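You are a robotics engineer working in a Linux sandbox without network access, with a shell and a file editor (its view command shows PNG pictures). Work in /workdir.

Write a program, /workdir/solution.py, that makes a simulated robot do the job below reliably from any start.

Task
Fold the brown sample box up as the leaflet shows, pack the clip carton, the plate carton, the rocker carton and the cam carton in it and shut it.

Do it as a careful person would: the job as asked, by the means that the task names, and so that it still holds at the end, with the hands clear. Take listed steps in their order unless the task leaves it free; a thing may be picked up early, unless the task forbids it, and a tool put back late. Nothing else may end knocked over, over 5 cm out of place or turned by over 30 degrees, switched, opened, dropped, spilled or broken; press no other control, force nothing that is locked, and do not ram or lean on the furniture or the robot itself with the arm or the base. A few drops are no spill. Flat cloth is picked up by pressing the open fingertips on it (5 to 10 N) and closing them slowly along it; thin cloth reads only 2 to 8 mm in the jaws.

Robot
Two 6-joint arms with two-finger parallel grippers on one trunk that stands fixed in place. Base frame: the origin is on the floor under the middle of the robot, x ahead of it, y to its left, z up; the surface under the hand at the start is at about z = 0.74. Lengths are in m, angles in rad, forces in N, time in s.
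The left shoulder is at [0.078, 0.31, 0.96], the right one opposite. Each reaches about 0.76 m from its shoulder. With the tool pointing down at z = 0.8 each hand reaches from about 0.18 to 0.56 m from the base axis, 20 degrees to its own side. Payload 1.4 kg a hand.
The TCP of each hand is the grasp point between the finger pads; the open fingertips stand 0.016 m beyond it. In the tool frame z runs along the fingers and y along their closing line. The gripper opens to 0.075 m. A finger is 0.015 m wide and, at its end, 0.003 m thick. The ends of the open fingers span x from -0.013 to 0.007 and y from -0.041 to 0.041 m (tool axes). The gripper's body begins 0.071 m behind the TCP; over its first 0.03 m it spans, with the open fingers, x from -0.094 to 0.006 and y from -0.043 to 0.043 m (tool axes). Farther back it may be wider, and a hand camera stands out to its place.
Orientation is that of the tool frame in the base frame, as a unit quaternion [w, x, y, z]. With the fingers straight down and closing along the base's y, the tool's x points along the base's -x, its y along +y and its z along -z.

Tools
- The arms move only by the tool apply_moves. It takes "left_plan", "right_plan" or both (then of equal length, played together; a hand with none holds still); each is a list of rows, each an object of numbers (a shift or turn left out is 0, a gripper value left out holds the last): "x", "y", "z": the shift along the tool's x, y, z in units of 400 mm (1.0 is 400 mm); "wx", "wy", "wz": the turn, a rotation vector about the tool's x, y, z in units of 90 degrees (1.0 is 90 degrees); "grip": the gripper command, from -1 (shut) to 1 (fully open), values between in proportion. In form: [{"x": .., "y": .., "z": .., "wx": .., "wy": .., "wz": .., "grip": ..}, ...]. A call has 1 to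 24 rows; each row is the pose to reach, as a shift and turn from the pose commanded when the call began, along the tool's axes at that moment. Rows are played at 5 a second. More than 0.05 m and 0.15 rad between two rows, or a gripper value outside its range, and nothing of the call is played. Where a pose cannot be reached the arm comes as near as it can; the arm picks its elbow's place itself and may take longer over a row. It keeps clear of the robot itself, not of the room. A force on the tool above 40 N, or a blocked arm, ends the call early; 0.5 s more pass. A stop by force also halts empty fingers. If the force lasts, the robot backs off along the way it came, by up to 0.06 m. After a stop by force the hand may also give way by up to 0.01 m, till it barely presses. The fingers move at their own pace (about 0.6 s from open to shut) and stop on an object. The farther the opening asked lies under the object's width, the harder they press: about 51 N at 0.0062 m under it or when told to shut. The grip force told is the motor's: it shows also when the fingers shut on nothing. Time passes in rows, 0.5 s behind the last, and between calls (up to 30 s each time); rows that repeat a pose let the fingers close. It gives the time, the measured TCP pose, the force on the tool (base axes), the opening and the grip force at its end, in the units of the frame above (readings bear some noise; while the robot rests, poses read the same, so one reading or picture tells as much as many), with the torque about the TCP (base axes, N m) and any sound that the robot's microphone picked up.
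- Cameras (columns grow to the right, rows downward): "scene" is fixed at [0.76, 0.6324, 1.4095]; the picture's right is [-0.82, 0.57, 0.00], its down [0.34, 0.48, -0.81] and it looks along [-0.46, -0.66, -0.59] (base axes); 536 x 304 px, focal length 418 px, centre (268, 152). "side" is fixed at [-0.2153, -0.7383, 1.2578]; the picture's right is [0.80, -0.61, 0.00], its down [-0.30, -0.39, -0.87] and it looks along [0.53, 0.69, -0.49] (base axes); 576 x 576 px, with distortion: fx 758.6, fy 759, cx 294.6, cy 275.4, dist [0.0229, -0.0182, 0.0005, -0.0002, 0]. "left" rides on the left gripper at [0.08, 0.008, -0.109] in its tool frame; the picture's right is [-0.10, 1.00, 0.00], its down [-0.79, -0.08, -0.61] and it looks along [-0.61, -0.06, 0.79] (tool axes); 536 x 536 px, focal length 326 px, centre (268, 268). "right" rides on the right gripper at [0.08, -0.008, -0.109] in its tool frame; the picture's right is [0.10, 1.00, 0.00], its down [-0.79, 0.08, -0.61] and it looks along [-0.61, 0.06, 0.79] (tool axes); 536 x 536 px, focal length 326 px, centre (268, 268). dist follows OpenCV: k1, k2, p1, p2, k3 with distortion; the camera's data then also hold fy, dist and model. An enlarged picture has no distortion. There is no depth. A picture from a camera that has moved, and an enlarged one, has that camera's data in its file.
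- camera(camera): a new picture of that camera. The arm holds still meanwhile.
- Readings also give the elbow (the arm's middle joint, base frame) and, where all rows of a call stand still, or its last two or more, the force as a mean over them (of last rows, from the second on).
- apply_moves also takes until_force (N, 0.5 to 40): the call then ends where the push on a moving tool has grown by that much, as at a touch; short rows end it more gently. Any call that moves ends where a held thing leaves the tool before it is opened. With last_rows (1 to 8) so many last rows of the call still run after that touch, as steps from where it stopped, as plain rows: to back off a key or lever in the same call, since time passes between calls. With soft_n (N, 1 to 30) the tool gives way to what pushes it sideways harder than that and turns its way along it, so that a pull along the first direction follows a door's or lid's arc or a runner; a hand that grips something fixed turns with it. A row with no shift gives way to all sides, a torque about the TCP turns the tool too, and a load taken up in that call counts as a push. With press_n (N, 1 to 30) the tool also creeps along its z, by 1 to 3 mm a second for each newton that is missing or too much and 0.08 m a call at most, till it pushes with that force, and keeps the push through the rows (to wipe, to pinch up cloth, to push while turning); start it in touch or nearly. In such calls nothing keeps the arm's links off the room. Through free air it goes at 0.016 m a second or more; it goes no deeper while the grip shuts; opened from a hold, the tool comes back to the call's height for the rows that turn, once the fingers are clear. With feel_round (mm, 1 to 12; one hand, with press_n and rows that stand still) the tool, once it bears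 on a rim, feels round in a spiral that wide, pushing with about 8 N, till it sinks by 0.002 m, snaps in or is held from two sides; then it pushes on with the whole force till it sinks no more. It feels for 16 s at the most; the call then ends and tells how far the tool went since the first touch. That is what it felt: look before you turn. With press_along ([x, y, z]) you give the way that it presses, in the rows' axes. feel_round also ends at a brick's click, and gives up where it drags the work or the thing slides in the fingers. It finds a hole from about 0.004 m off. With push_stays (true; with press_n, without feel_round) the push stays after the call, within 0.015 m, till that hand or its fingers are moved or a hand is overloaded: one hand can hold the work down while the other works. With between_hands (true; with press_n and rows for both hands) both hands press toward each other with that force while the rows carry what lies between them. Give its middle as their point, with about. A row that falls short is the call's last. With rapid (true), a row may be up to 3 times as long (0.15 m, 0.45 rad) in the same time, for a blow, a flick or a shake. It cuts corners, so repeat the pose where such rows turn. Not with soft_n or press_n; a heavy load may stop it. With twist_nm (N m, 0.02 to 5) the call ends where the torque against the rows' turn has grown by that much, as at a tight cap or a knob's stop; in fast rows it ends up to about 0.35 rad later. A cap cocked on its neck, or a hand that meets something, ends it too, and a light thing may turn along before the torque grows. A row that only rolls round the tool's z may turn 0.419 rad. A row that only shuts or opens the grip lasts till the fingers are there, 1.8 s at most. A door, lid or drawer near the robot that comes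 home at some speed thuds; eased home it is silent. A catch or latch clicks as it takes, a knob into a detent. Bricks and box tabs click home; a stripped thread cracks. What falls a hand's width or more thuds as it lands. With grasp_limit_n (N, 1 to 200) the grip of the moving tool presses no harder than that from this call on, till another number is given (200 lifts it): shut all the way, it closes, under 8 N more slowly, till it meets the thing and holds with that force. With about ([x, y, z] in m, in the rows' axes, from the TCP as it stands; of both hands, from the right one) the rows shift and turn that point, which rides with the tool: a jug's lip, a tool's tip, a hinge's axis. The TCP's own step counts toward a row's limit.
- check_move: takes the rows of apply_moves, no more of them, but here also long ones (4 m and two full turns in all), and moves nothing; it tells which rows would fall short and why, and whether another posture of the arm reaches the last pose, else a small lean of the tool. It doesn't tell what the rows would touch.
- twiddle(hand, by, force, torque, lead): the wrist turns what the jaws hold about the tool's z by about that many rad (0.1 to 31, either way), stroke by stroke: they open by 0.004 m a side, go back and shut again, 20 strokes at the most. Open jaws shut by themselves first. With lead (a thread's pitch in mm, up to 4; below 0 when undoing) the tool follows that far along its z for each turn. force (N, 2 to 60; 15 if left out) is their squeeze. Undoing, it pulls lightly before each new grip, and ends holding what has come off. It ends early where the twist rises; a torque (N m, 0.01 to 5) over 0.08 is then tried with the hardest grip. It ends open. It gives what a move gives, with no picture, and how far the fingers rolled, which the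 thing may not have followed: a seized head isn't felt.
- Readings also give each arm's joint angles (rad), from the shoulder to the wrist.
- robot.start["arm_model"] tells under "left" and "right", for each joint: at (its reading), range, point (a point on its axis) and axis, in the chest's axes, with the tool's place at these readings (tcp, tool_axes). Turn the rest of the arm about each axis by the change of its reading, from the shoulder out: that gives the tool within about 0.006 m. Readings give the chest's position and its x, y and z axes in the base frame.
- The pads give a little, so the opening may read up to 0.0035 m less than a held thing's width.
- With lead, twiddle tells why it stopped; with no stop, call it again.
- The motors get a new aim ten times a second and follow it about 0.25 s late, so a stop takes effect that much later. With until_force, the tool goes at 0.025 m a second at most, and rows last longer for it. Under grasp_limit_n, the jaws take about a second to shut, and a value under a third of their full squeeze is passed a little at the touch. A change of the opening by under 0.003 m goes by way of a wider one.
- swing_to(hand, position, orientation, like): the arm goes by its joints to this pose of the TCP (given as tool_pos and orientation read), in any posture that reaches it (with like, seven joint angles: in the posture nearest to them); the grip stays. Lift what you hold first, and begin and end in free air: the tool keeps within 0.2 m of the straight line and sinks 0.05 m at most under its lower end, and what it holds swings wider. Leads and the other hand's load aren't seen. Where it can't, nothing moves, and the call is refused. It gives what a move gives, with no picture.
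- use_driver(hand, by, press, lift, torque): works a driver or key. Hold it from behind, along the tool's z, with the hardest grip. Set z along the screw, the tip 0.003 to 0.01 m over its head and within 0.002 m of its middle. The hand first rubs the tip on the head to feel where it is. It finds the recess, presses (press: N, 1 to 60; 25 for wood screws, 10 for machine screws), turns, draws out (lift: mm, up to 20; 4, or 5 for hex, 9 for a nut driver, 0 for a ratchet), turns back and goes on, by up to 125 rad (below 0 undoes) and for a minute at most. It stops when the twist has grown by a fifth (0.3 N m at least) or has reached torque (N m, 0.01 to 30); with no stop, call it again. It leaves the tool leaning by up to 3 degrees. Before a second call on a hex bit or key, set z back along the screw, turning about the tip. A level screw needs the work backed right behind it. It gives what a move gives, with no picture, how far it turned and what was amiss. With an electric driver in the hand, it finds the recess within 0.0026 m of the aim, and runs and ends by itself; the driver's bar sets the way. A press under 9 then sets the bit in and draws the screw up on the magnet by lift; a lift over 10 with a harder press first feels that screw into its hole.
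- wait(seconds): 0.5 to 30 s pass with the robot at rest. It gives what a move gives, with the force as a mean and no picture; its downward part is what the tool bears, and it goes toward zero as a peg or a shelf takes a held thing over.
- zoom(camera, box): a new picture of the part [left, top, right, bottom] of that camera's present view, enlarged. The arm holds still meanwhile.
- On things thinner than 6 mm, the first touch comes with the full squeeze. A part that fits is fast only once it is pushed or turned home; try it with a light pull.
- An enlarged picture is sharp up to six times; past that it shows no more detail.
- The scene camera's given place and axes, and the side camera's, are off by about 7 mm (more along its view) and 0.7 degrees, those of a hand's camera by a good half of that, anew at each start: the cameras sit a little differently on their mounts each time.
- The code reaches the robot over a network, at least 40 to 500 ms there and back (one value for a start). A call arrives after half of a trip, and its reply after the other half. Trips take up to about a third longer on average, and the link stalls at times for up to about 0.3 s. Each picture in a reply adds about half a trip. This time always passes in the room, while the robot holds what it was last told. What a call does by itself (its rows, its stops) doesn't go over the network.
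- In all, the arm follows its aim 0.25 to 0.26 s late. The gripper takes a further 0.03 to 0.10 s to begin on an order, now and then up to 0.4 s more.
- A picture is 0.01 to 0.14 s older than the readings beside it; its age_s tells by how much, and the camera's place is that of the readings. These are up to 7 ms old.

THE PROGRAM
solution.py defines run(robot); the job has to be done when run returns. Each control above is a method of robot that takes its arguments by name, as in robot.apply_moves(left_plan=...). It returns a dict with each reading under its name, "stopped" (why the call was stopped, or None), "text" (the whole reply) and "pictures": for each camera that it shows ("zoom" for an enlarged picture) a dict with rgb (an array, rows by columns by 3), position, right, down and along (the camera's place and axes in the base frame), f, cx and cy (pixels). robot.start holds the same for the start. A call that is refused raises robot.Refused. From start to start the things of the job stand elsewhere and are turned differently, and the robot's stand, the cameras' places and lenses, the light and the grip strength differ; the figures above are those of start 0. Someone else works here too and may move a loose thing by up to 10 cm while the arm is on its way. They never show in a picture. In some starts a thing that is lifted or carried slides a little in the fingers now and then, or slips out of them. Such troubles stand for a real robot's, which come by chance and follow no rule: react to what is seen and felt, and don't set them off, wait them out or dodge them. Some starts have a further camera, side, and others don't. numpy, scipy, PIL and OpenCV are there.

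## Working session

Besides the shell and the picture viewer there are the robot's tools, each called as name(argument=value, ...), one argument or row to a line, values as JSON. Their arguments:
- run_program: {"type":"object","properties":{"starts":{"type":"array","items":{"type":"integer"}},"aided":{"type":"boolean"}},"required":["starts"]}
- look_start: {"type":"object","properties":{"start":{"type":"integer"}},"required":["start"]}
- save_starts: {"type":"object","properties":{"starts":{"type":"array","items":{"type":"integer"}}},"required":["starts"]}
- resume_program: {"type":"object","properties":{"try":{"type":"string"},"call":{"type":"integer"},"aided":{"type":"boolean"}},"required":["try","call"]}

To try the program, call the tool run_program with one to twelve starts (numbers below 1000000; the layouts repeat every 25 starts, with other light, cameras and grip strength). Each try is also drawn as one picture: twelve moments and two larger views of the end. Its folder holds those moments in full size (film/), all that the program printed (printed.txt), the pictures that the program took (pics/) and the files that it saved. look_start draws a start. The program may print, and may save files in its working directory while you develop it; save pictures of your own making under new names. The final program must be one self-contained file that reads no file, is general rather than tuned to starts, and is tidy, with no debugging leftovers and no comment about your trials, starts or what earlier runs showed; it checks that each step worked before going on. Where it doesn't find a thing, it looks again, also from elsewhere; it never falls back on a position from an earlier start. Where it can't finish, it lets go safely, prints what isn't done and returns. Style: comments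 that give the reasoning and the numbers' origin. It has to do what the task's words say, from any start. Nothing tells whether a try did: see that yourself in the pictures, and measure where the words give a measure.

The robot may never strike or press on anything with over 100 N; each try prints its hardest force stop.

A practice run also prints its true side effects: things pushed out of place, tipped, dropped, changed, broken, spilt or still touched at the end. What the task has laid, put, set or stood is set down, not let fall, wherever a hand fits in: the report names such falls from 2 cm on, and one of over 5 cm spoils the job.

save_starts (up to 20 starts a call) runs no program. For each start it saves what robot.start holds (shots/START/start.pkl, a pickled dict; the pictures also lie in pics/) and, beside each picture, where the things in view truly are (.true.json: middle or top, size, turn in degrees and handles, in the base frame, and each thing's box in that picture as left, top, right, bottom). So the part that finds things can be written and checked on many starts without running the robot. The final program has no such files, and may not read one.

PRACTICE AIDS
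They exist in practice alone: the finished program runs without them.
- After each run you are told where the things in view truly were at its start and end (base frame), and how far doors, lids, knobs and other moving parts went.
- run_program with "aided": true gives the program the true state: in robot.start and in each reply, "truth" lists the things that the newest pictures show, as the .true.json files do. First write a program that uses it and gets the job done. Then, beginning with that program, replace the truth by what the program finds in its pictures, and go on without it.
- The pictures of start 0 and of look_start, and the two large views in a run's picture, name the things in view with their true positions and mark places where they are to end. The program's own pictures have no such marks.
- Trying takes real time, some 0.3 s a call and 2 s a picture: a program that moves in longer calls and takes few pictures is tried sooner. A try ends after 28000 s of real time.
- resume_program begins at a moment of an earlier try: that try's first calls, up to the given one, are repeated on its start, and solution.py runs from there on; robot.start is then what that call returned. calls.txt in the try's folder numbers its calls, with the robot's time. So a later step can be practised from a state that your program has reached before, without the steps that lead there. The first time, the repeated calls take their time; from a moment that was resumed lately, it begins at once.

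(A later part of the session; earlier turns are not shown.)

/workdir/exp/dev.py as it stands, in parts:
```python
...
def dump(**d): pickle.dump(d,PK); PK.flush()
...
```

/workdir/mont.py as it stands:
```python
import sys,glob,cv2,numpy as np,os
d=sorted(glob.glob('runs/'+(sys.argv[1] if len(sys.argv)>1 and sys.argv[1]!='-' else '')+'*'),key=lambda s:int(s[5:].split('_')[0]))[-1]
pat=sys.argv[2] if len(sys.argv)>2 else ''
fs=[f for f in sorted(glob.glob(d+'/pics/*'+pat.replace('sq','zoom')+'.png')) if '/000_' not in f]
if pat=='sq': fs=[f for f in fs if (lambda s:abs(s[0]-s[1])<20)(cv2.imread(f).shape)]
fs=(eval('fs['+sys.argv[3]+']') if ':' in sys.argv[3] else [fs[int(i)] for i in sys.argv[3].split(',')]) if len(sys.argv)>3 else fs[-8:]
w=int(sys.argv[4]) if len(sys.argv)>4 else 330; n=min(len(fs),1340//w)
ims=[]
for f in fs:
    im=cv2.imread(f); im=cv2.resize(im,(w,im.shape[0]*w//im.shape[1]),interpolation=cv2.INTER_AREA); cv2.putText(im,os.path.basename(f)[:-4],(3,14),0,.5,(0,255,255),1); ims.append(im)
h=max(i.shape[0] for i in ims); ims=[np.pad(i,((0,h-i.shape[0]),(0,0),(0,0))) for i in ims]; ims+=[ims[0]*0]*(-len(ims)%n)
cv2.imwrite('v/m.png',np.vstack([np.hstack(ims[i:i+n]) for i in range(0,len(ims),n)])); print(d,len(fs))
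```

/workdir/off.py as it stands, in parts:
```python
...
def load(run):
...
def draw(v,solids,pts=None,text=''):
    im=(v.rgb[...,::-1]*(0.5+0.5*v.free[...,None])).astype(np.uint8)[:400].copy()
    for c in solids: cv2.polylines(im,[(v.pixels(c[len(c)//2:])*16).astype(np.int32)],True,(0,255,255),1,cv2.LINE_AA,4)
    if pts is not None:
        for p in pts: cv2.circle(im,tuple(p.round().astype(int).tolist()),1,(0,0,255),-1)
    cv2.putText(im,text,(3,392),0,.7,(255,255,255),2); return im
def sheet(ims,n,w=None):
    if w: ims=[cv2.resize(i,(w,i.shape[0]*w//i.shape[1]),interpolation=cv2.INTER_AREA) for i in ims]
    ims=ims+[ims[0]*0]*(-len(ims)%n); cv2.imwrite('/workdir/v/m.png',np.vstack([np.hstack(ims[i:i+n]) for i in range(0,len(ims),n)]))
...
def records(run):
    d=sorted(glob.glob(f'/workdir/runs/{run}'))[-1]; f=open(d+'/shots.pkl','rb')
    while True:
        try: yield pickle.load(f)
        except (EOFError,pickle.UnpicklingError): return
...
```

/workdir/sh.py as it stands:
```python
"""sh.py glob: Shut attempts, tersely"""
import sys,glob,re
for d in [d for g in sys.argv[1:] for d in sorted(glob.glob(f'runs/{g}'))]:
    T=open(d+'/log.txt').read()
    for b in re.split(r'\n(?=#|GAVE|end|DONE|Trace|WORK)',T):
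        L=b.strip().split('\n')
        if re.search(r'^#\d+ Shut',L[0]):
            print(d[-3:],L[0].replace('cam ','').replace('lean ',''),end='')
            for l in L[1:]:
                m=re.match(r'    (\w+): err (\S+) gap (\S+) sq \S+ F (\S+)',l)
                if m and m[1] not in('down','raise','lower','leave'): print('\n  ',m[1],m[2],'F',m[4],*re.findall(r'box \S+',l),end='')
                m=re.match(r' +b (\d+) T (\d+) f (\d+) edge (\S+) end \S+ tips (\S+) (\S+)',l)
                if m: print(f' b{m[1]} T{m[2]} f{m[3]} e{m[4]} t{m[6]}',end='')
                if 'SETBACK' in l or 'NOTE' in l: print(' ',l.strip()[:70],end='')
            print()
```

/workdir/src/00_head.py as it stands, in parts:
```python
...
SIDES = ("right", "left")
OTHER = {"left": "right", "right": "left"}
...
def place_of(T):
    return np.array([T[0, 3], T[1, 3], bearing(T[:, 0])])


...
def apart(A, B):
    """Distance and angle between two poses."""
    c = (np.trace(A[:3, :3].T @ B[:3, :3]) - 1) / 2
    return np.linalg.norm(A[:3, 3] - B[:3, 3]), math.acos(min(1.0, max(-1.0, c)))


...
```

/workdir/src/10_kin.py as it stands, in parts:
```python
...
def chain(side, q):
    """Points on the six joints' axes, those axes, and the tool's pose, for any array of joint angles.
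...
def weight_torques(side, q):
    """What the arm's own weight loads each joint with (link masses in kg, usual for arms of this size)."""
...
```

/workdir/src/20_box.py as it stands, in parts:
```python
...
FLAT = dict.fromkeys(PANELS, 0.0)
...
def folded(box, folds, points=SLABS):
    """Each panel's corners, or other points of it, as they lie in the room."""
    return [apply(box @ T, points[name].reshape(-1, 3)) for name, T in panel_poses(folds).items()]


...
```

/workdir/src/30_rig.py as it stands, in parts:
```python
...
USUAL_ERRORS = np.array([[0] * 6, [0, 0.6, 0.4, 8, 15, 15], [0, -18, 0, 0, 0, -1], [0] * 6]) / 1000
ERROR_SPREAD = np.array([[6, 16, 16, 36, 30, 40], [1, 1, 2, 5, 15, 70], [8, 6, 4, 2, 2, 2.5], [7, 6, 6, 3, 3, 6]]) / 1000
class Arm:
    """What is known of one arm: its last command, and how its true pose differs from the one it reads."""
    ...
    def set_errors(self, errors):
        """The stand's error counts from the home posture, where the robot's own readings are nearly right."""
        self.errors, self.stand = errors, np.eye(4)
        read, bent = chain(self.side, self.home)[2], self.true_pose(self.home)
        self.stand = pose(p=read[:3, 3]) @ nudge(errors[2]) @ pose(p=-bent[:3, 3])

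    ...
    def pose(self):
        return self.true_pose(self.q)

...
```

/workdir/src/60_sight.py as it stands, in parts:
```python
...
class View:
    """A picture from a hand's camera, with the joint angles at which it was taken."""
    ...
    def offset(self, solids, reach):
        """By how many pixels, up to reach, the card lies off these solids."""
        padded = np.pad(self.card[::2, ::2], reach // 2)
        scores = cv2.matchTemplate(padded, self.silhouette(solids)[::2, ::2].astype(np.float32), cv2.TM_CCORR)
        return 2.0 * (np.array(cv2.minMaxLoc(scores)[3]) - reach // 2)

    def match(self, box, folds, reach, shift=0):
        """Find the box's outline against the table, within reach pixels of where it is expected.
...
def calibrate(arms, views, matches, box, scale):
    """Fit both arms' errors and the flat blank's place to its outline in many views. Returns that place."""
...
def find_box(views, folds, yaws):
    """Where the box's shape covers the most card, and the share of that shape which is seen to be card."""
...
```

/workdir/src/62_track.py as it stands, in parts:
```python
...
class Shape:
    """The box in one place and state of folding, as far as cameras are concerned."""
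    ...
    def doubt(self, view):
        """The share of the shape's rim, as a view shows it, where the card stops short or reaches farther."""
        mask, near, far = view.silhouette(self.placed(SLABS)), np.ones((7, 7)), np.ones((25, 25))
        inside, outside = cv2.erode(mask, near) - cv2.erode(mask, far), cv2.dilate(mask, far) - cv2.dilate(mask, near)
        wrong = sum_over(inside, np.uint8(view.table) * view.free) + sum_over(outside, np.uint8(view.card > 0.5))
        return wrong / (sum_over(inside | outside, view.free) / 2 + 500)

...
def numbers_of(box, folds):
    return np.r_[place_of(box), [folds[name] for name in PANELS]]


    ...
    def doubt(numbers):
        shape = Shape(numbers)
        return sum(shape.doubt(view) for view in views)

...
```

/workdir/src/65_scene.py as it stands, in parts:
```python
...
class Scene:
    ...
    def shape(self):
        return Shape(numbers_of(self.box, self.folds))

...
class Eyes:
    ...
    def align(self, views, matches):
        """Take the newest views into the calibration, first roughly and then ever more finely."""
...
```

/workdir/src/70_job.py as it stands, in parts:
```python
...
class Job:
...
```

```bash
cd /workdir && python3 sh.py 073_start217 | cut -c1-170 | head -70; head -20 runs/073_start215/log.txt | cut -c1-200; cat off.py; python3 mont.py 073_start215 t 0:16 330
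```

```text
217 #922 Shut lid r18 160 48>-132 x-20 | 155 55>65 x81 141 54>60 x76 
   wings -2,4,-2 F -4,-3,3 b90 T152 f49 e84,101 t96,102
   catch -2,5,-2 F 1,1,0 b87 T158 f57 e84,78 t78,86
   curl -3,1,-2 F 1,2,3 b86 T167 f55 e87,55 t61,79
   tuck -3,1,9 F -3,1,6 b86 T176 f24 e98,43 t65,55
   tuck 2,-3,9 F -3,1,6 b87 T177 f18 e99,43 t61,54
   tuck -7,-27,13 F -2,-1,7 b87 T178 f16 e100,44 t35,53
   enter -9,-15,-7 F 3,0,1 box -3,2,0 b90 T177 f24 e101,41 t71,56
   home -5,-5,2 F -2,-3,6 box 0,8,-1 b91 T178 f15 e103,42 t70,52 b52 T108 f34 e-32,196 t17,204
217 #1158 Shut lid r27 158 52>-129 x-2 | 155 34>65 x79 141 54>60 x76 
   wings -11,2,-9 F 0,0,-3 b84 T157 f34 e87,96 t75,142  SETBACK wings the fingers did not get to their place (wings)
217 #1199 Shut lid r24 158 52>-129 x-2 | 155 34>65 x79 141 54>60 x76 
   wings -9,2,-8 F -2,0,-3 box -4,1,0 b84 T155 f34 e84,101 t75,142
   catch -4,4,-4 F -3,-4,0 box -4,2,1 b85 T162 f45 e88,74 t81,80
   curl -2,5,-3 F 1,3,1 box -3,0,2 b86 T166 f62 e83,54 t67,74
   curl -3,0,-4 F -2,2,1 box -1,-2,3 b86 T167 f59 e85,52 t64,72
   tuck -2,1,14 F -4,2,8 box 0,-3,4 b87 T176 f30 e97,39 t68,54
   tuck -4,-8,15 F -3,1,7 box 1,-4,5 b87 T178 f12 e100,46 t60,54
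   enter -5,-9,-6 F 5,2,1 box 1,-4,5 b90 T177 f21 e101,43 t79,59
   home -5,-9,3 F -3,-3,8 box 2,-2,5 b91 T178 f15 e103,42 t71,52 b52 T108 f25 e-34,200 t31,205
WORK the views of the blank disagree; it may have been moved
WORK the views of the blank disagree; it may have been moved
WORK the views of the blank disagree; it may have been moved
WORK the views of the blank disagree; it may have been moved
WORK the views of the blank disagree; it may have been moved
WORK the views of the blank disagree; it may have been moved
end 498s real 827s calls 386
"""offline harness: rebuild views of a run"""
import os
os.environ['OMP_NUM_THREADS']='1'; os.environ['OPENBLAS_NUM_THREADS']='1'
import sys,glob,pickle,time
for f in sorted(glob.glob('/workdir/src/*.py')): exec(compile(open(f).read(),f,'exec'))
np.set_printoptions(precision=3,suppress=True,linewidth=200)
def load(run):
    d=sorted(glob.glob(f'/workdir/runs/{run}*'))[-1]; D=pickle.load(open(d+'/shots.pkl','rb'))
    class R: start=D['start']
    job=Job(R); job.arms=job.mover.arms; views=[]
    for s in D['shots']:
        if s['cam'] not in SIDES or s['zoom']: continue
        for h,a in job.arms.items(): a.reading,a.gap=s['read'][h]; a.q=joints_for(h,a.reading)
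        v=View(job.arms[s['cam']],job.arms[OTHER[s['cam']]],s['pic']); v.rgb=s['pic']['rgb']; v.truth=s['truth']; v.t=s['t']; v.shot=s; views.append(v)
    return job,views,D
def draw(v,solids,pts=None,text=''):
    im=(v.rgb[...,::-1]*(0.5+0.5*v.free[...,None])).astype(np.uint8)[:400].copy()
    for c in solids: cv2.polylines(im,[(v.pixels(c[len(c)//2:])*16).astype(np.int32)],True,(0,255,255),1,cv2.LINE_AA,4)
    if pts is not None:
        for p in pts: cv2.circle(im,tuple(p.round().astype(int).tolist()),1,(0,0,255),-1)
    cv2.putText(im,text,(3,392),0,.7,(255,255,255),2); return im
def sheet(ims,n,w=None):
    if w: ims=[cv2.resize(i,(w,i.shape[0]*w//i.shape[1]),interpolation=cv2.INTER_AREA) for i in ims]
    ims=ims+[ims[0]*0]*(-len(ims)%n); cv2.imwrite('/workdir/v/m.png',np.vstack([np.hstack(ims[i:i+n]) for i in range(0,len(ims),n)]))
def loadcal(run):
    job,views,D=load(run); E,job.scene.box=pickle.load(open(f'/workdir/v/err_{run}.pkl','rb'))
    for h,a in job.arms.items(): a.set_errors(E[h])
    for v in views: v.camera=v.arm.camera_pose(v.q)
    return job,views,D
SURVEYS='054_start4 054_start5 054_start6 054_start9 054_start12 054_start16 054_start18 054_start21 053_start22'.split()
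def topmap(views,ground=None,k=2):
    ch=[from_above(views,lambda v:v.rgb[...,c]) for c in (2,1,0)]
    im=np.dstack([m for m,s in ch]).astype(np.uint8)
    im=cv2.resize(im,None,fx=k,fy=k)
    if ground is not None:
        for m,c in ((ground.inside>0,(0,255,0)),(ground.to_clutter==0,(0,0,255))):
            cs,_=cv2.findContours(cv2.resize(m.astype(np.uint8),None,fx=k,fy=k,interpolation=0),cv2.RETR_LIST,cv2.CHAIN_APPROX_NONE); cv2.drawContours(im,cs,-1,c,1)
        for f,L in ground.leaflets: poly(im,apply(f,[(0,-L/2,0),(0,L/2,0),(.03,0,0)]),(255,0,255),k)
    return im
def poly(im,p,c,k=2): cv2.polylines(im,[(((cells_of(np.array(p))+.5)*k-.5)*16).astype(np.int32)],True,c,1,cv2.LINE_AA,4)
def upright(im,text='',k=2):
    im=im[50*k:220*k,60*k:300*k][::-1,::-1].copy(); cv2.putText(im,text,(3,18),0,.6,(0,255,255),2); return im
def records(run):
    d=sorted(glob.glob(f'/workdir/runs/{run}'))[-1]; f=open(d+'/shots.pkl','rb')
    while True:
        try: yield pickle.load(f)
        except (EOFError,pickle.UnpicklingError): return
def views_of(run,upto=10**9,first=0):
    for r in records(run):
        if r['kind']=='start': arms={h:Arm(h,r['start']) for h in SIDES}
        if r['kind']=='cal': [arms[h].set_errors(r['errors'][h]) for h in SIDES]; cal=r; break
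    V=[]
    for r in records(run):
        if r['kind']=='cal' and upto is None: break
        if r['kind']=='shot' and r['call']>=first:
            if upto and r['call']>upto: break
            for h,a in arms.items(): a.q,a.gap=r['read'][h]; a.reading=chain(h,a.q)[2]
            v=View(arms[r['cam']],arms[OTHER[r['cam']]],r['pic']); v.rgb=r['pic']['rgb']; v.r=r; V.append(v)
    return arms,V,cal
def ground_of(run):
    arms,V,cal=views_of(run,None)
    return Ground(V,cal['box'],folded(cal['box'],FLAT)+[apply(c,1.4*CARTON_CORNERS) for c in cal['cartons'].values()])
runs/073_start215 16
```

View /workdir/v/m.png

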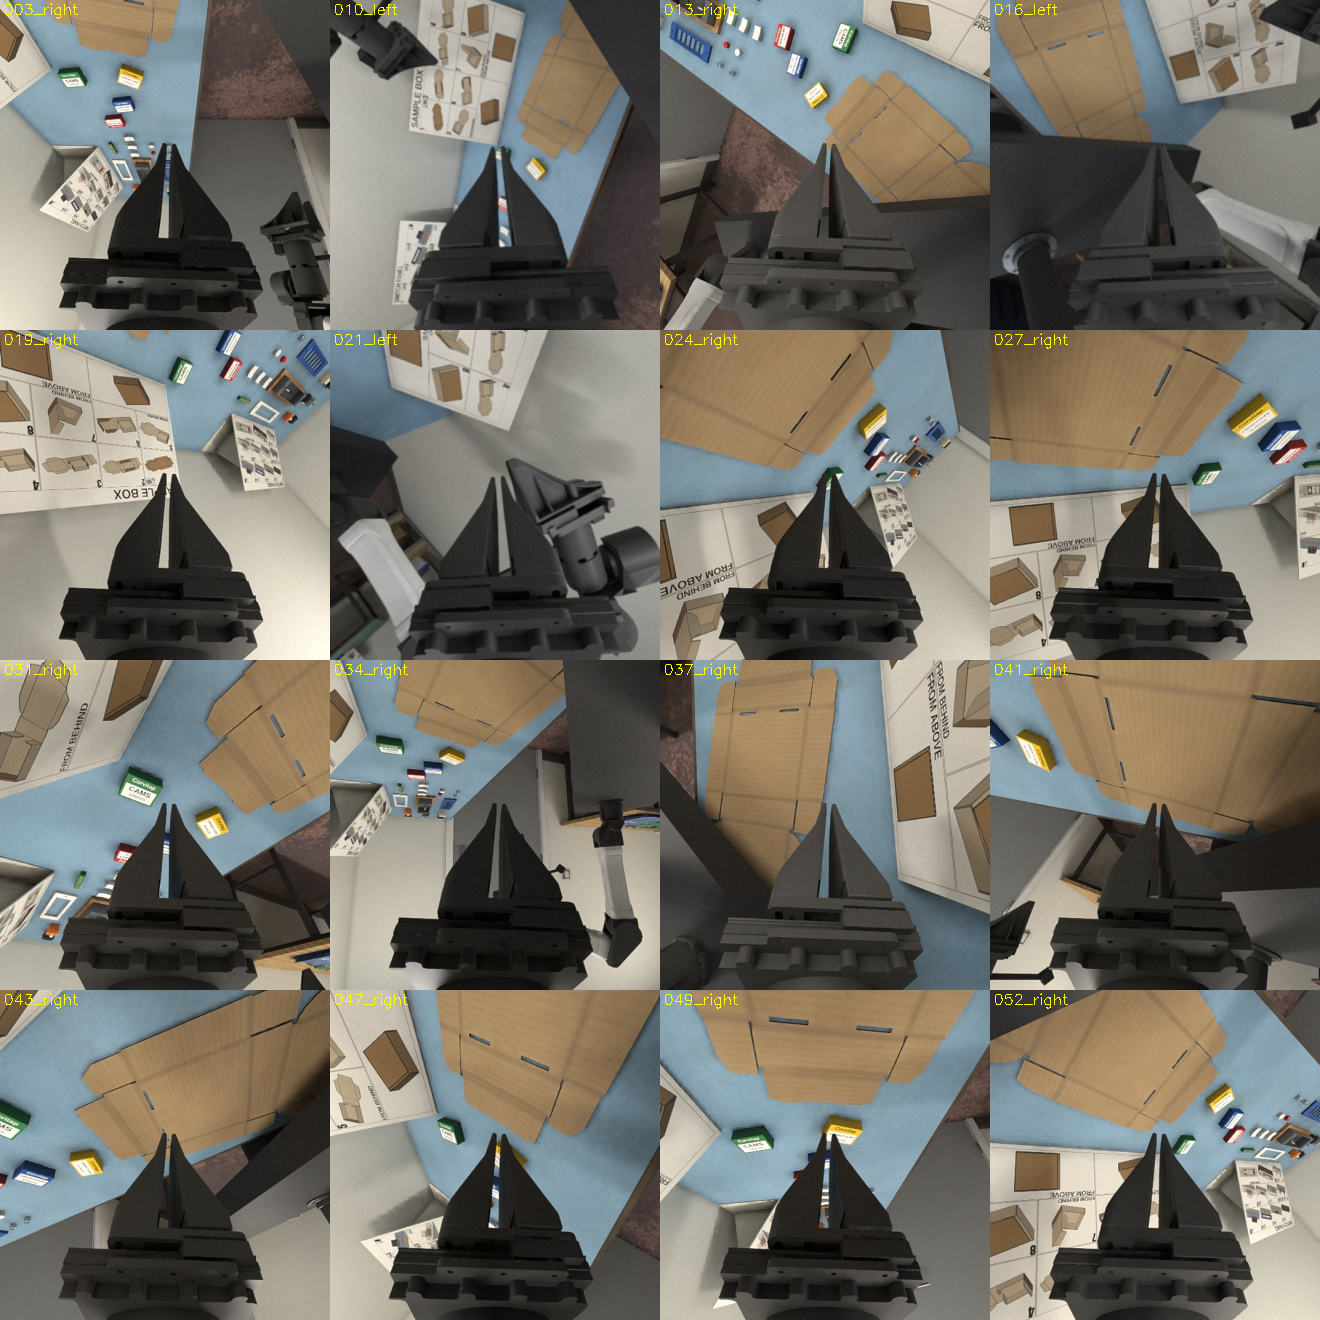

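```bash
cd /workdir && sed -n '/^class View/,/^def calibrate/p' src/60_sight.py; sed -n '/def doubt/,/^def /p' src/62_track.py; cat > t67.py <<'E'
"""replay the calibration"""
from off import *
for run in sys.argv[1:]:
    V=[]; M=[]
    for r in records(run):
        if r['kind']=='start':
            class R: start=r['start']
            job=Job(R); arms=job.mover.arms; scene=job.scene
        if r['kind']=='shot':
            for h,a in arms.items(): a.q,a.gap=r['read'][h]; a.reading=chain(h,a.q)[2]
            v=View(arms[r['cam']],arms[OTHER[r['cam']]],r['pic']); v.rgb=r['pic']['rgb']; V.append(v)
            if len(V)==6: scene.box,share=find_box(V,FLAT,range(-180,180,6)); print(run,share,place_of(scene.box))
            if len(V)>=6: job.eyes.align(V,M)
            if len(V)==26: break
    scene.box=calibrate(arms,V,[v.match(scene.box,FLAT,3) for v in V],scene.box,.5)
    D=np.array([scene.shape.doubt(v) for v in V]); print(place_of(scene.box),D.round(2))
    pickle.dump(({h:a.errors for h,a in arms.items()},scene.box),open(f'v/err_{run}.pkl','wb'))
    sheet([draw(V[i],scene.panels,text=f'{i} {D[i]:.2f}') for i in np.argsort(-D)[:6]],3,440)
E
python3 t67.py 073_start213 073_start215
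```

```text
class View:
    """A picture from a hand's camera, with the joint angles at which it was taken."""

    def __init__(self, arm, other, picture):
        self.arm, self.q, self.camera = arm, arm.q, arm.camera_pose(arm.q)
        red, green, blue = cv2.split(np.log(cv2.GaussianBlur(picture["rgb"].astype(np.float32), (0, 0), 0.8) + 6))
        colours = np.array([red - blue, green - (red + blue) / 2, (red + green + blue) / 3])
        palm = np.median(colours[:, 440:500, 150:400], axis=(1, 2))
        table = np.abs(colours[0] - palm[0] + 0.42) < 0.2
        reference = np.median(colours[:, table], axis=1) if table.sum() > 5000 else palm + (-GREY, 0.04, 1)
        self.warm, self.green, self.light = colours - reference[:, None, None].astype(np.float32)
        self.free = self.unhidden(other)
        card = ramp(self.warm, 0.5, 0.65) * ramp(self.warm, 1.5, 1.3) * ramp(abs(self.green - 0.04), 0.12, 0.08)
        self.card = (2 * card - 1) * self.free
        self.table = (abs(self.warm) < 0.17) & (abs(self.green) < 0.07) & (self.light > -0.9)
        self.label = (self.warm > 0.15) & (self.warm < 0.6) & (abs(self.green + 0.03) < 0.15)

    def ridges(self):
        """How sharply the light changes: above 0 at a cut edge of the card, which shows its dark flutes."""
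        steepness = np.sqrt(cv2.GaussianBlur(np.square(np.gradient(self.light)).sum(0), (0, 0), 1.8))
        return (1.5 * np.tanh((steepness / 0.08) ** 1.5 / 1.5) - 0.4) * cv2.erode(self.free, np.ones((5, 5)))

    def coloured(self, carton):
        return CARTON_COLOURS[carton](self.warm, self.green) & (self.free > 0)

    def hulls(self):
        return {carton: hulls_of(self.coloured(carton)) for carton in CARTON_COLOURS}

    def past(self, plates, point):
        """1 where neither the robot nor any of these plates stands before a point's surroundings."""
        ends = np.array([self.camera[:3, 3], point])
        before = [corners for corners in plates if np.prod((ends - corners[0]) @ (corners[len(corners) // 2] - corners[0])) < 0]
        return self.free * (1 - self.silhouette(before))

    def sees(self, points):
        pixels, depths = self.arm.project(self.camera, points)
        return (sample(self.free, pixels) > 0.99) & (depths > 0.05) & (unit(self.camera[:3, 3] - points)[:, 2] > 0.45)

    def pixels(self, points):
        return self.arm.project(self.camera, points)[0]

    def unhidden(self, other):
        """1 where the robot doesn't hide the table."""
        free, own = np.ones(self.warm.shape, np.uint8), self.arm.balls
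        free[PALM_ROW:] = 0
        ring = np.array([heading(angle)[:2] for angle in range(0, 360, 30)])
        blots = [(own[finger], RADII[finger] + 0.004) for finger in np.arange(FINGERS.stop).reshape(2, -1)]
        blots += [(centre[None], radius + 0.015) for centre, radius in [*zip(other.balls, RADII), *zip(own[-6:], RADII[-6:])]]
        for centres, radii in blots:
            pixels, depths = self.arm.project(self.camera, centres)
            if depths.min() > 0.03:
                fill(free, (pixels[:, None] + (self.arm.focal * radii / depths)[:, None, None] * ring).reshape(-1, 2), 0)
        beam = np.array(list(itertools.product(*np.linspace(*BEAM, 12).T)))
        pixels, depths = self.arm.project(self.camera, beam)
        if depths.max() > 0.03:
            fill(free, pixels[depths > 0.03], 0)
        return free

    def silhouette(self, solids, fine=1):
        """A mask of some convex solids, with so many cells to a pixel."""
        mask = np.zeros(np.multiply(self.free.shape, fine), np.uint8)
        for corners in solids:
            fill(mask, (self.pixels(corners) + 0.5) * fine - 0.5)
        return mask

    def covered(self, evidence, solids):
        """The sum of some evidence over what these solids would cover."""
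        return sum_over(self.silhouette(solids), evidence)

    def offset(self, solids, reach):
        """By how many pixels, up to reach, the card lies off these solids."""
        padded = np.pad(self.card[::2, ::2], reach // 2)
        scores = cv2.matchTemplate(padded, self.silhouette(solids)[::2, ::2].astype(np.float32), cv2.TM_CCORR)
        return 2.0 * (np.array(cv2.minMaxLoc(scores)[3]) - reach // 2)

    def match(self, box, folds, reach, shift=0):
        """Find the box's outline against the table, within reach pixels of where it is expected.

        Returns which of the EDGES were found, the pixels where, and the outline's normals there.
        """
        pixels, ahead = np.moveaxis(self.pixels(np.vstack(folded(box, folds, EDGES))).reshape(-1, 2, 2), 1, 0)
        normals, mask = unit(ahead - pixels)[:, ::-1] * (1, -1), self.silhouette(folded(box, folds), 4)
        beside = np.array([sample(mask, (pixels + 0.5 + d * normals) * 4 - 0.5) for d in (-5, -0.4, 0.4, 5)]) > 0.5
        outward = beside[:2].any(0).astype(int) - beside[2:].any(0)
        which = np.flatnonzero(outward)
        pixels, normals = pixels[which] + shift, normals[which] * outward[which, None]
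        steps = np.arange(-reach - 4, reach + 4.1, 0.5)
        across = pixels[:, None] + steps[:, None] * normals[:, None]
        warm, card = sample(self.warm, across), sample(self.card, across)
        i = np.arange(8, len(steps) - 8)
        plain = (card[:, i - 8] > 0) & (card[:, i - 5] > 0) & (card[:, i + 8] < -0.9) & (warm[:, i + 8] < 0.25)
        crossing = plain & (warm[:, i] >= 0.45) & (warm[:, i + 1] < 0.45)
        found = np.flatnonzero(crossing.any(1))
        j = i[np.where(crossing, np.abs(steps[i]), np.inf).argmin(1)][found]
        distance = steps[j] + 0.5 * (warm[found, j] - 0.45) / (warm[found, j] - warm[found, j + 1])
        return which[found], pixels[found] + distance[:, None] * normals[found], normals[found]


def rim_points(box, folds):
    return np.vstack(folded(box, folds, EDGES))[::2]


def misfit(views, matches, points):
    """How many pixels these rim points lie off the places where they were found."""
    return np.concatenate([dot(view.pixels(points[which]) - pixels, normals)
                           for view, (which, pixels, normals) in zip(views, matches)])


def adjust(residuals, start, expected, spread, scale):
    """Robust least squares for numbers that are known beforehand to within a spread.

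    Neighbouring edge points err alike, so about nine of them count as one measurement good to scale pixels.
    Returns the numbers and the spread that they have afterwards.
    """
    x = (start - expected) / spread
    for _ in range(2):
        r = residuals(expected + x * spread)
        J = np.array([(residuals(expected + (x + step) * spread) - r) / 0.01 for step in 0.01 * np.eye(len(x))]).T
        change = np.zeros(len(x))
        for width in scale * np.array((8, 4, 2, 1.5, 1.5, 1.5)):
            weighted = J.T / (1 + ((r + J @ change) / width) ** 2) / (9 * scale ** 2)
            covariance = inv(weighted @ J + np.eye(len(x)))
            change = -covariance @ (weighted @ r + x)
        x = x + change
    return expected + x * spread, spread * np.sqrt(np.diag(covariance))


def calibrate(arms, views, matches, box, scale):
    def doubt(self, view):
        """The share of the shape's rim, as a view shows it, where the card stops short or reaches farther."""
        mask, near, far = view.silhouette(self.placed(SLABS)), np.ones((7, 7)), np.ones((25, 25))
        inside, outside = cv2.erode(mask, near) - cv2.erode(mask, far), cv2.dilate(mask, far) - cv2.dilate(mask, near)
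        wrong = sum_over(inside, np.uint8(view.table) * view.free) + sum_over(outside, np.uint8(view.card > 0.5))
        return wrong / (sum_over(inside | outside, view.free) / 2 + 500)

    def match_cuts(self, view, reach):
        """Like View.match, for the cut edges that stand clear of the table."""
        which, pixels, along = self.cuts_in(view)
        normals, steps = unit(along)[:, ::-1] * (1, -1), np.arange(-reach - 1, reach + 1.1, 0.5)
        across = pixels[:, None] + steps[:, None] * normals[:, None]
        profiles = np.mean([sample(view.ridges, across + mm * along[:, None]) for mm in (-3, -1, 1, 3)], 0)
        distance = steps[profiles.argmax(1)]
        found = (profiles.max(1) > 0.2) & (abs(distance) <= reach) & (self.cuts[which, 0, 2] > TABLE + 0.008)
        return which[found], (pixels + distance[:, None] * normals)[found], normals[found]


def numbers_of(box, folds):
    def doubt(numbers):
        shape = Shape(numbers)
        return sum(shape.doubt(view) for view in views)

    def placed(numbers):
        def moved(by):
            return numbers + np.r_[rot(Z * numbers[2] * DEG) @ by, 0 * numbers[3:]]

        return moved(climb(lambda by: likeness(views, moved(by), False), np.zeros(3), (0.024, 0.024, 8), 4)[0])

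    def roughly(numbers):
        # The lid hangs on two creases, and neither can be told without the other.
        if "lid" in unsure:
            numbers = scanned(views, numbers, "back wall", "lid", step=15)
        numbers = min(numbers, placed(numbers), key=doubt)
        return scanned(views, numbers, "back wall", "lid", step=9) if "lid" in unsure else numbers

    numbers = max(map(roughly, guesses), key=lambda tried: likeness(views, tried))
    for reaches in ((10, 5), (5, 3)):
        for name in unsure:
            if name not in hidden(Shape(numbers).folds):
                numbers = scanned(views, numbers, name)
        folds = Shape(numbers).folds
        give = [0 if name in hidden(folds) else 8 if name in unsure else 2 * (folds[name] > 5) for name in PANELS]
        numbers, spread = refine(views, numbers, np.r_[0.02, 0.02, 5, give] + 1e-3, reaches)
    return numbers, spread

073_start213 0.8522344205539358 [ 0.395 -0.21   6.   ]
[ 0.391 -0.2    3.104] [0.   0.   0.   0.   0.   0.   0.01 0.   0.26 0.   0.   0.01 0.   0.03 0.05 0.13 0.02 0.04 0.   0.01 0.03 0.01 0.02 0.23 0.01 0.  ]
073_start215 0.47201083039449687 [  0.285  -0.085 -60.   ]
[  0.287  -0.12  -56.805] [0.   0.05 0.   0.   0.   0.26 0.   0.   0.02 0.   0.   0.   0.   0.   0.   0.   0.   0.   0.   0.7  0.17 0.   0.   0.   0.   0.  ]
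```

View /workdir/v/m.png

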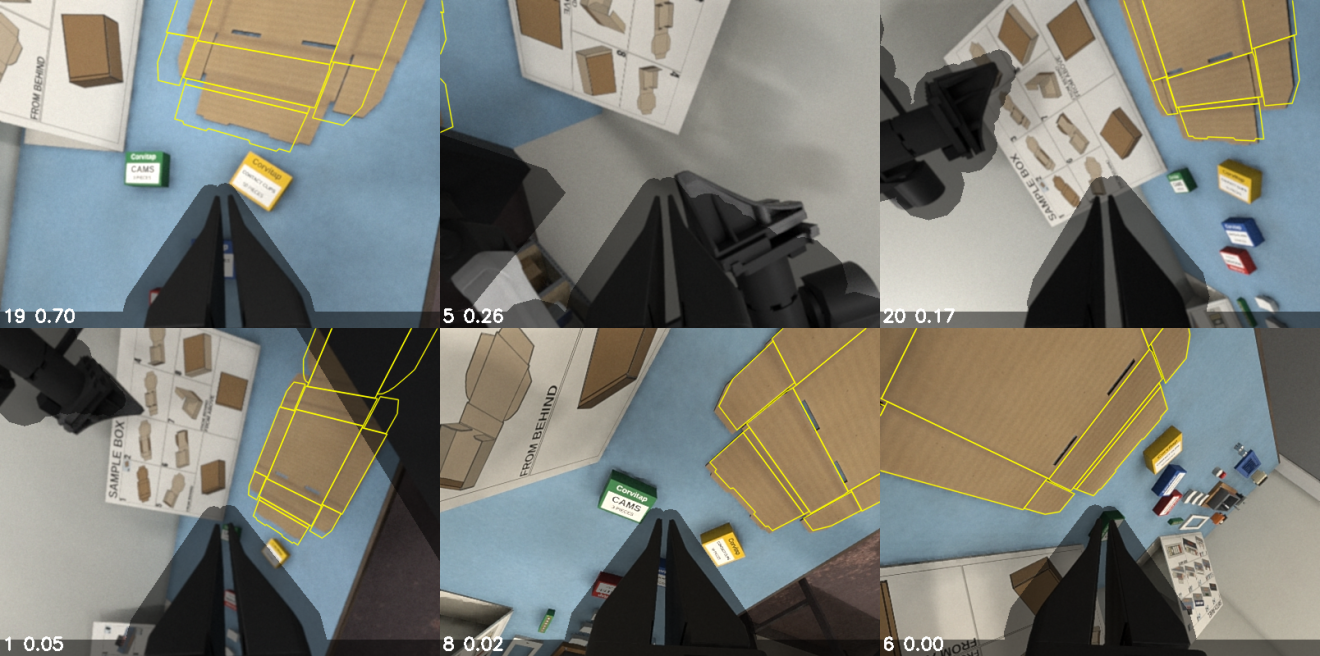

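```bash
cd /workdir && sed -n '/^def calibrate/,/^def /p' src/60_sight.py | head -24; cat > t68.py <<'E'
from off import *
run=sys.argv[1]
V=[]
E,box=pickle.load(open(f'v/err_{run}.pkl','rb'))
for r in records(run):
    if r['kind']=='start':
        arms={h:Arm(h,r['start']) for h in SIDES}; [arms[h].set_errors(E[h]) for h in SIDES]
    if r['kind']=='shot':
        for h,a in arms.items(): a.q,a.gap=r['read'][h]; a.reading=chain(h,a.q)[2]
        v=View(arms[r['cam']],arms[OTHER[r['cam']]],r['pic']); v.rgb=r['pic']['rgb']; v.r=r; V.append(v)
        if len(V)==26: break
P=folded(box,FLAT); S=Shape(numbers_of(box,FLAT))
for h in SIDES: print(h,((E[h]-USUAL_ERRORS)/ERROR_SPREAD).round(1).tolist())
for i,v in enumerate(V):
    if S.doubt(v)>0.04 or v.arm.side=='left': print(i,v.arm.side[0],v.r['call'],v.q.round(2),v.offset(P,80),round(S.doubt(v),2),v.r['pic'].get('age_s'))
for reach in (24,12,5,3,3):
    M=[v.match(box,FLAT,reach,v.offset(folded(box,FLAT),80) if reach==24 else 0) for v in V]
    box=calibrate(arms,V,M,box,reach/6)
S=Shape(numbers_of(box,FLAT)); print(np.round([S.doubt(v) for v in V],2))
for h in SIDES: print(h,((arms[h].errors-USUAL_ERRORS)/ERROR_SPREAD).round(1).tolist())
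E
python3 t68.py 073_start215; python3 t68.py 073_start213
```

```text
def calibrate(arms, views, matches, box, scale):
    """Fit both arms' errors and the flat blank's place to its outline in many views. Returns that place."""
    def residuals(numbers):
        for arm, errors in zip(arms.values(), numbers[3:].reshape(2, 4, 6)):
            arm.set_errors(errors)
            own = [view for view in views if view.arm is arm]
            for view, camera in zip(own, arm.camera_pose(np.array([view.q for view in own]))):
                view.camera = camera
        return misfit(views, matches, apply(on_table(*numbers[:3]), rim))

    rim = rim_points(np.eye(4), FLAT)
    start = np.r_[place_of(box), np.ravel([arm.errors for arm in arms.values()])]
    best, _ = adjust(residuals, start, np.r_[start[:3], np.tile(USUAL_ERRORS.ravel(), 2)],
                     np.r_[0.05, 0.05, 10, np.tile(ERROR_SPREAD.ravel(), 2)], scale)
    residuals(best)
    return on_table(*best[:3])


# ---------------------------------------------------------------- the table from above

CELL, CORNER = 0.005, np.array([-0.2, -0.9])
CELLS = np.moveaxis(np.indices((260, 370)), 0, -1) * CELL + CORNER


right [[-0.4, 1.1, -0.8, 1.1, -0.4, -1.0], [0.0, -0.0, 1.1, -1.2, -0.6, 0.9], [0.1, -0.1, -0.3, -0.1, -0.1, -0.5], [0.0, 0.9, 0.9, -1.4, -0.1, -1.2]]
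left [[0.7, -0.4, -0.5, -2.5, 0.8, -0.1], [0.0, 0.7, 0.4, -0.1, -0.1, 1.1], [-0.6, -0.7, 0.4, 0.1, 0.1, -0.5], [0.9, -0.3, -0.2, -0.3, -0.8, -0.3]]
1 l 9 [-0.2  -0.49  1.89  1.23  0.79 -1.38] [ 4. -8.] 0.05 0.093
3 l 14 [-1.22 -0.16  1.69  1.01 -0.15  1.53] [-2. -4.] 0.0 0.095
5 l 18 [-1.03  0.51  0.71  1.08  0.13  1.05] [-14.   0.] 0.27 0.089
16 l 45 [-0.84  0.06  2.57 -0.35 -0.15 -1.33] [ 0. -2.] 0.0 0.093
17 l 49 [-0.42  0.17  2.25  0.05  0.68  1.78] [0. 0.] 0.0 0.085
18 l 52 [-1.22  0.22  1.67  0.94 -0.38 -1.89] [ 0. -2.] 0.0 0.099
19 l 54 [-0.2   1.01  0.97  1.35  0.73 -1.09] [ 26. -12.] 0.7 0.107
20 l 56 [-0.31 -0.37  2.63  0.03  0.72 -0.84] [-6.  0.] 0.17 0.103
21 l 58 [-0.4   0.46  1.83  0.71  0.31 -0.64] [-2. -4.] 0.0 0.088
22 l 60 [-1.05 -0.55  2.59  0.35 -0.17  1.26] [0. 2.] 0.0 0.093
23 l 62 [-0.15  0.35  1.42  1.43  0.64  1.03] [0. 0.] 0.0 0.085
24 l 64 [-0.41 -0.44  2.27  1.06  0.49  1.41] [-2.  2.] 0.0 0.08
25 l 66 [-1.09 -0.4   2.21  0.82 -0.6  -0.14] [-2.  0.] 0.0 0.085
[0.   0.05 0.   0.   0.   0.27 0.   0.   0.03 0.   0.   0.   0.   0.   0.   0.   0.   0.   0.   0.7  0.18 0.   0.   0.   0.   0.  ]
right [[-0.6, 1.1, -0.6, 1.0, -0.4, -1.0], [0.0, -0.2, 0.8, -0.9, -0.5, 0.7], [-0.0, -0.2, -0.4, -0.1, -0.1, -0.4], [-0.0, 0.8, 0.8, -1.3, -0.1, -1.2]]
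left [[0.7, -0.4, -0.4, -2.5, 0.8, -0.1], [0.0, 0.7, 0.4, -0.1, -0.1, 1.1], [-0.6, -0.7, 0.4, 0.1, 0.1, -0.4], [0.9, -0.3, -0.2, -0.3, -0.8, -0.3]]
right [[1.0, 0.5, 0.4, 2.0, 1.6, 1.2], [0.0, -0.3, -0.4, 0.0, -0.3, 0.1], [-0.2, -0.4, 0.6, -0.3, -0.9, -0.3], [-0.5, 0.6, 0.4, 0.6, -0.6, -0.7]]
left [[-0.3, 0.6, 0.4, 0.5, 0.2, 0.4], [0.0, -0.2, -0.6, 0.5, 0.7, -0.6], [-0.6, 0.2, -0.2, 0.4, 0.8, 0.5], [0.2, 0.4, 0.4, 0.4, 0.8, -0.9]]
1 l 7 [-0.56  0.57  0.86  1.39  0.74 -1.45] [0. 0.] 0.0 0.093
3 l 15 [-0.97  0.31  1.08  1.21 -0.17  1.58] [0. 0.] 0.0 0.08
5 l 20 [ 0.14  0.08  1.13  1.38  0.26 -0.46] [-80. -80.] 0.0 0.089
8 r 26 [ 0.77 -0.58  2.37  0.86  0.16  0.76] [-4. -4.] 0.26 0.091
14 r 40 [ 0.81 -0.27  2.1   0.98  0.56  1.77] [ 0. -2.] 0.05 0.08
15 r 42 [0.99 0.04 1.86 1.34 0.66 0.69] [ 0. -2.] 0.13 0.084
16 l 45 [-1.09 -0.12  2.66 -0.43  0.01  1.69] [0. 0.] 0.02 0.094
17 l 47 [-0.94 -0.47  2.37  0.5  -0.08 -1.78] [2. 0.] 0.04 0.093
18 l 49 [-1.29  0.36  1.34  0.86 -0.57 -1.66] [ 0. -2.] 0.0 0.068
19 l 52 [-0.36  0.38  1.89  0.33  0.65 -1.62] [ 0. -2.] 0.01 0.081
20 l 54 [-0.16 -0.42  2.08  0.79  0.65  1.68] [0. 2.] 0.03 0.089
21 l 56 [-1.24  0.21  1.82  0.41 -0.16  0.95] [ 0. -2.] 0.01 0.073
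22 l 58 [-0.49  0.54  1.17  1.35  0.76  0.7 ] [-2.  0.] 0.02 0.1
23 l 60 [-1.19  0.92  0.91  1.03 -0.19 -0.72] [-2. -2.] 0.23 0.097
24 l 62 [-0.34 -0.07  2.05  0.84  0.35 -0.54] [0. 0.] 0.01 0.075
25 l 64 [-0.94  0.92  0.74  1.09  0.26  1.72] [0. 0.] 0.0 0.08
[0.   0.   0.   0.   0.   0.   0.01 0.   0.26 0.   0.   0.01 0.   0.03 0.05 0.13 0.02 0.04 0.   0.01 0.03 0.01 0.02 0.23 0.01 0.  ]
right [[1.0, 0.5, 0.4, 2.0, 1.6, 1.2], [0.0, -0.3, -0.4, 0.0, -0.2, 0.0], [-0.2, -0.5, 0.6, -0.3, -0.8, -0.3], [-0.5, 0.6, 0.4, 0.6, -0.6, -0.7]]
left [[-0.3, 0.5, 0.4, 0.5, 0.2, 0.4], [0.0, -0.2, -0.6, 0.5, 0.7, -0.5], [-0.5, 0.2, -0.2, 0.4, 0.8, 0.5], [0.2, 0.4, 0.4, 0.4, 0.8, -0.9]]
```

```bash
cd /workdir && cat > t69.py <<'E'
from off import *
run=sys.argv[1]
E,box=pickle.load(open(f'v/err_{run}.pkl','rb')); P=folded(box,FLAT); S=Shape(numbers_of(box,FLAT)); i=0; ims=[]
for r in records(run):
    if r['kind']=='start':
        arms={h:Arm(h,r['start']) for h in SIDES}; [arms[h].set_errors(E[h]) for h in SIDES]
    if r['kind']=='cal': break
    if r['kind']=='shot':
        for h,a in arms.items(): a.q,a.gap=r['read'][h]; a.reading=chain(h,a.q)[2]
        v=View(arms[r['cam']],arms[OTHER[r['cam']]],r['pic']); v.rgb=r['pic']['rgb']; d=S.doubt(v)
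        pic=r['pic']; given=pose(np.array([pic['right'],pic['down'],pic['along']]).T,pic['position']); dd=apart(v.arm.reading@v.arm.mount,given)
        if d>0.12 or v.q[1:4].sum()>3.25 and v.arm.side=='left': print(i,v.arm.side[0],r['call'],v.q.round(2),round(v.q[1:4].sum(),2),weight_torques(v.arm.side,v.q)[3:].round(2),v.offset(P,80),round(d,2),np.round(dd,3))
        if d>.12: ims.append(draw(v,P,text=f'{i} {d:.2f}'))
        i+=1
sheet(ims[:6],3,440)
E
python3 t69.py 073_start215;  python3 t69.py 073_start213
```

```text
5 l 18 [-1.03  0.51  0.71  1.08  0.13  1.05] 2.3 [ 1.07 -0.01 -0.04] [-14.   0.] 0.27 [0.005 0.007]
19 l 54 [-0.2   1.01  0.97  1.35  0.73 -1.09] 3.34 [-0.28 -0.36  0.01] [ 26. -12.] 0.7 [0.005 0.009]
20 l 56 [-0.31 -0.37  2.63  0.03  0.72 -0.84] 2.29 [ 0.96 -0.24  0.05] [-6.  0.] 0.17 [0.002 0.   ]
27 l 72 [-0.56  0.56  0.85  1.41  0.74 -1.45] 2.82 [ 0.4  -0.36  0.02] [12. -4.] 0.31 [0.002 0.   ]
44 l 116 [-0.74  0.86  0.7   1.4   0.42  1.8 ] 2.96 [ 0.27 -0.14 -0.02] [-26.  -2.] 0.49 [0.004 0.013]
45 l 118 [-0.04  0.21  2.29  0.95  0.74 -1.04] 3.45 [-0.42 -0.35  0.  ] [-10.   0.] 0.21 [0.004 0.008]
51 l 132 [-0.64  0.49  2.06  0.24  0.67 -0.98] 2.79 [ 0.42 -0.32  0.04] [-10.   0.] 0.29 [0.002 0.004]
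55 l 142 [-0.56  0.57  0.85  1.42  0.74 -1.45] 2.84 [ 0.37 -0.36  0.02] [16. -4.] 0.52 [0.002 0.007]
69 l 175 [-0.74  0.85  0.72  1.39  0.42  1.81] 2.96 [ 0.27 -0.14 -0.02] [-32.   0.] 0.63 [0.006 0.013]
73 l 184 [-0.17  0.58  2.    1.01  0.68 -0.86] 3.6 [-0.61 -0.31  0.  ] [-8.  0.] 0.16 [0.001 0.004]
79 l 197 [-0.56  0.56  0.86  1.4   0.74 -1.46] 2.81 [ 0.41 -0.36  0.02] [10. -4.] 0.15 [0.003 0.009]
100 l 248 [-0.01  0.19  2.21  1.02  0.57 -0.68] 3.42 [-0.42 -0.28  0.01] [-6.  0.] 0.19 [0.002 0.009]
105 l 262 [-0.56  0.56  0.85  1.42  0.74 -1.45] 2.83 [ 0.39 -0.36  0.02] [12. -4.] 0.33 [0.001 0.   ]
123 l 307 [-0.16  0.59  2.    1.01  0.69 -0.85] 3.6 [-0.62 -0.31  0.  ] [-4.  0.] 0.01 [0.002 0.008]
131 l 328 [-0.56  0.56  0.86  1.4   0.74 -1.46] 2.82 [ 0.4  -0.36  0.02] [14. -4.] 0.34 [0.002 0.01 ]
148 l 370 [-0.74  0.84  0.72  1.38  0.42  1.8 ] 2.95 [ 0.29 -0.14 -0.02] [-24.   0.] 0.47 [0.004 0.   ]
149 l 372 [-0.04  0.21  2.29  0.95  0.74 -1.05] 3.45 [-0.43 -0.35  0.  ] [-10.   0.] 0.19 [0.004 0.007]
154 l 382 [-0.65  0.49  2.03  0.26  0.67 -0.97] 2.77 [ 0.44 -0.32  0.04] [-20.   0.] 0.68 [0.002 0.004]
155 l 384 [-0.72  0.89  1.1   1.35  0.14 -0.39] 3.34 [-0.34 -0.09  0.  ] [-2. -2.] 0.0 [0.001 0.   ]
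8 r 26 [ 0.77 -0.58  2.37  0.86  0.16  0.76] 2.64 [ 0.66 -0.03 -0.01] [-4. -4.] 0.26 [0.001 0.015]
15 r 42 [0.99 0.04 1.86 1.34 0.66 0.69] 3.24 [-0.19 -0.27  0.03] [ 0. -2.] 0.13 [0.001 0.   ]
23 l 60 [-1.19  0.92  0.91  1.03 -0.19 -0.72] 2.85 [0.37 0.05 0.  ] [-2. -2.] 0.23 [0.003 0.01 ]
34 r 88 [ 0.77 -0.59  2.37  0.85  0.16  0.77] 2.63 [ 0.67 -0.03 -0.01] [-2.  0.] 0.26 [0.001 0.   ]
```

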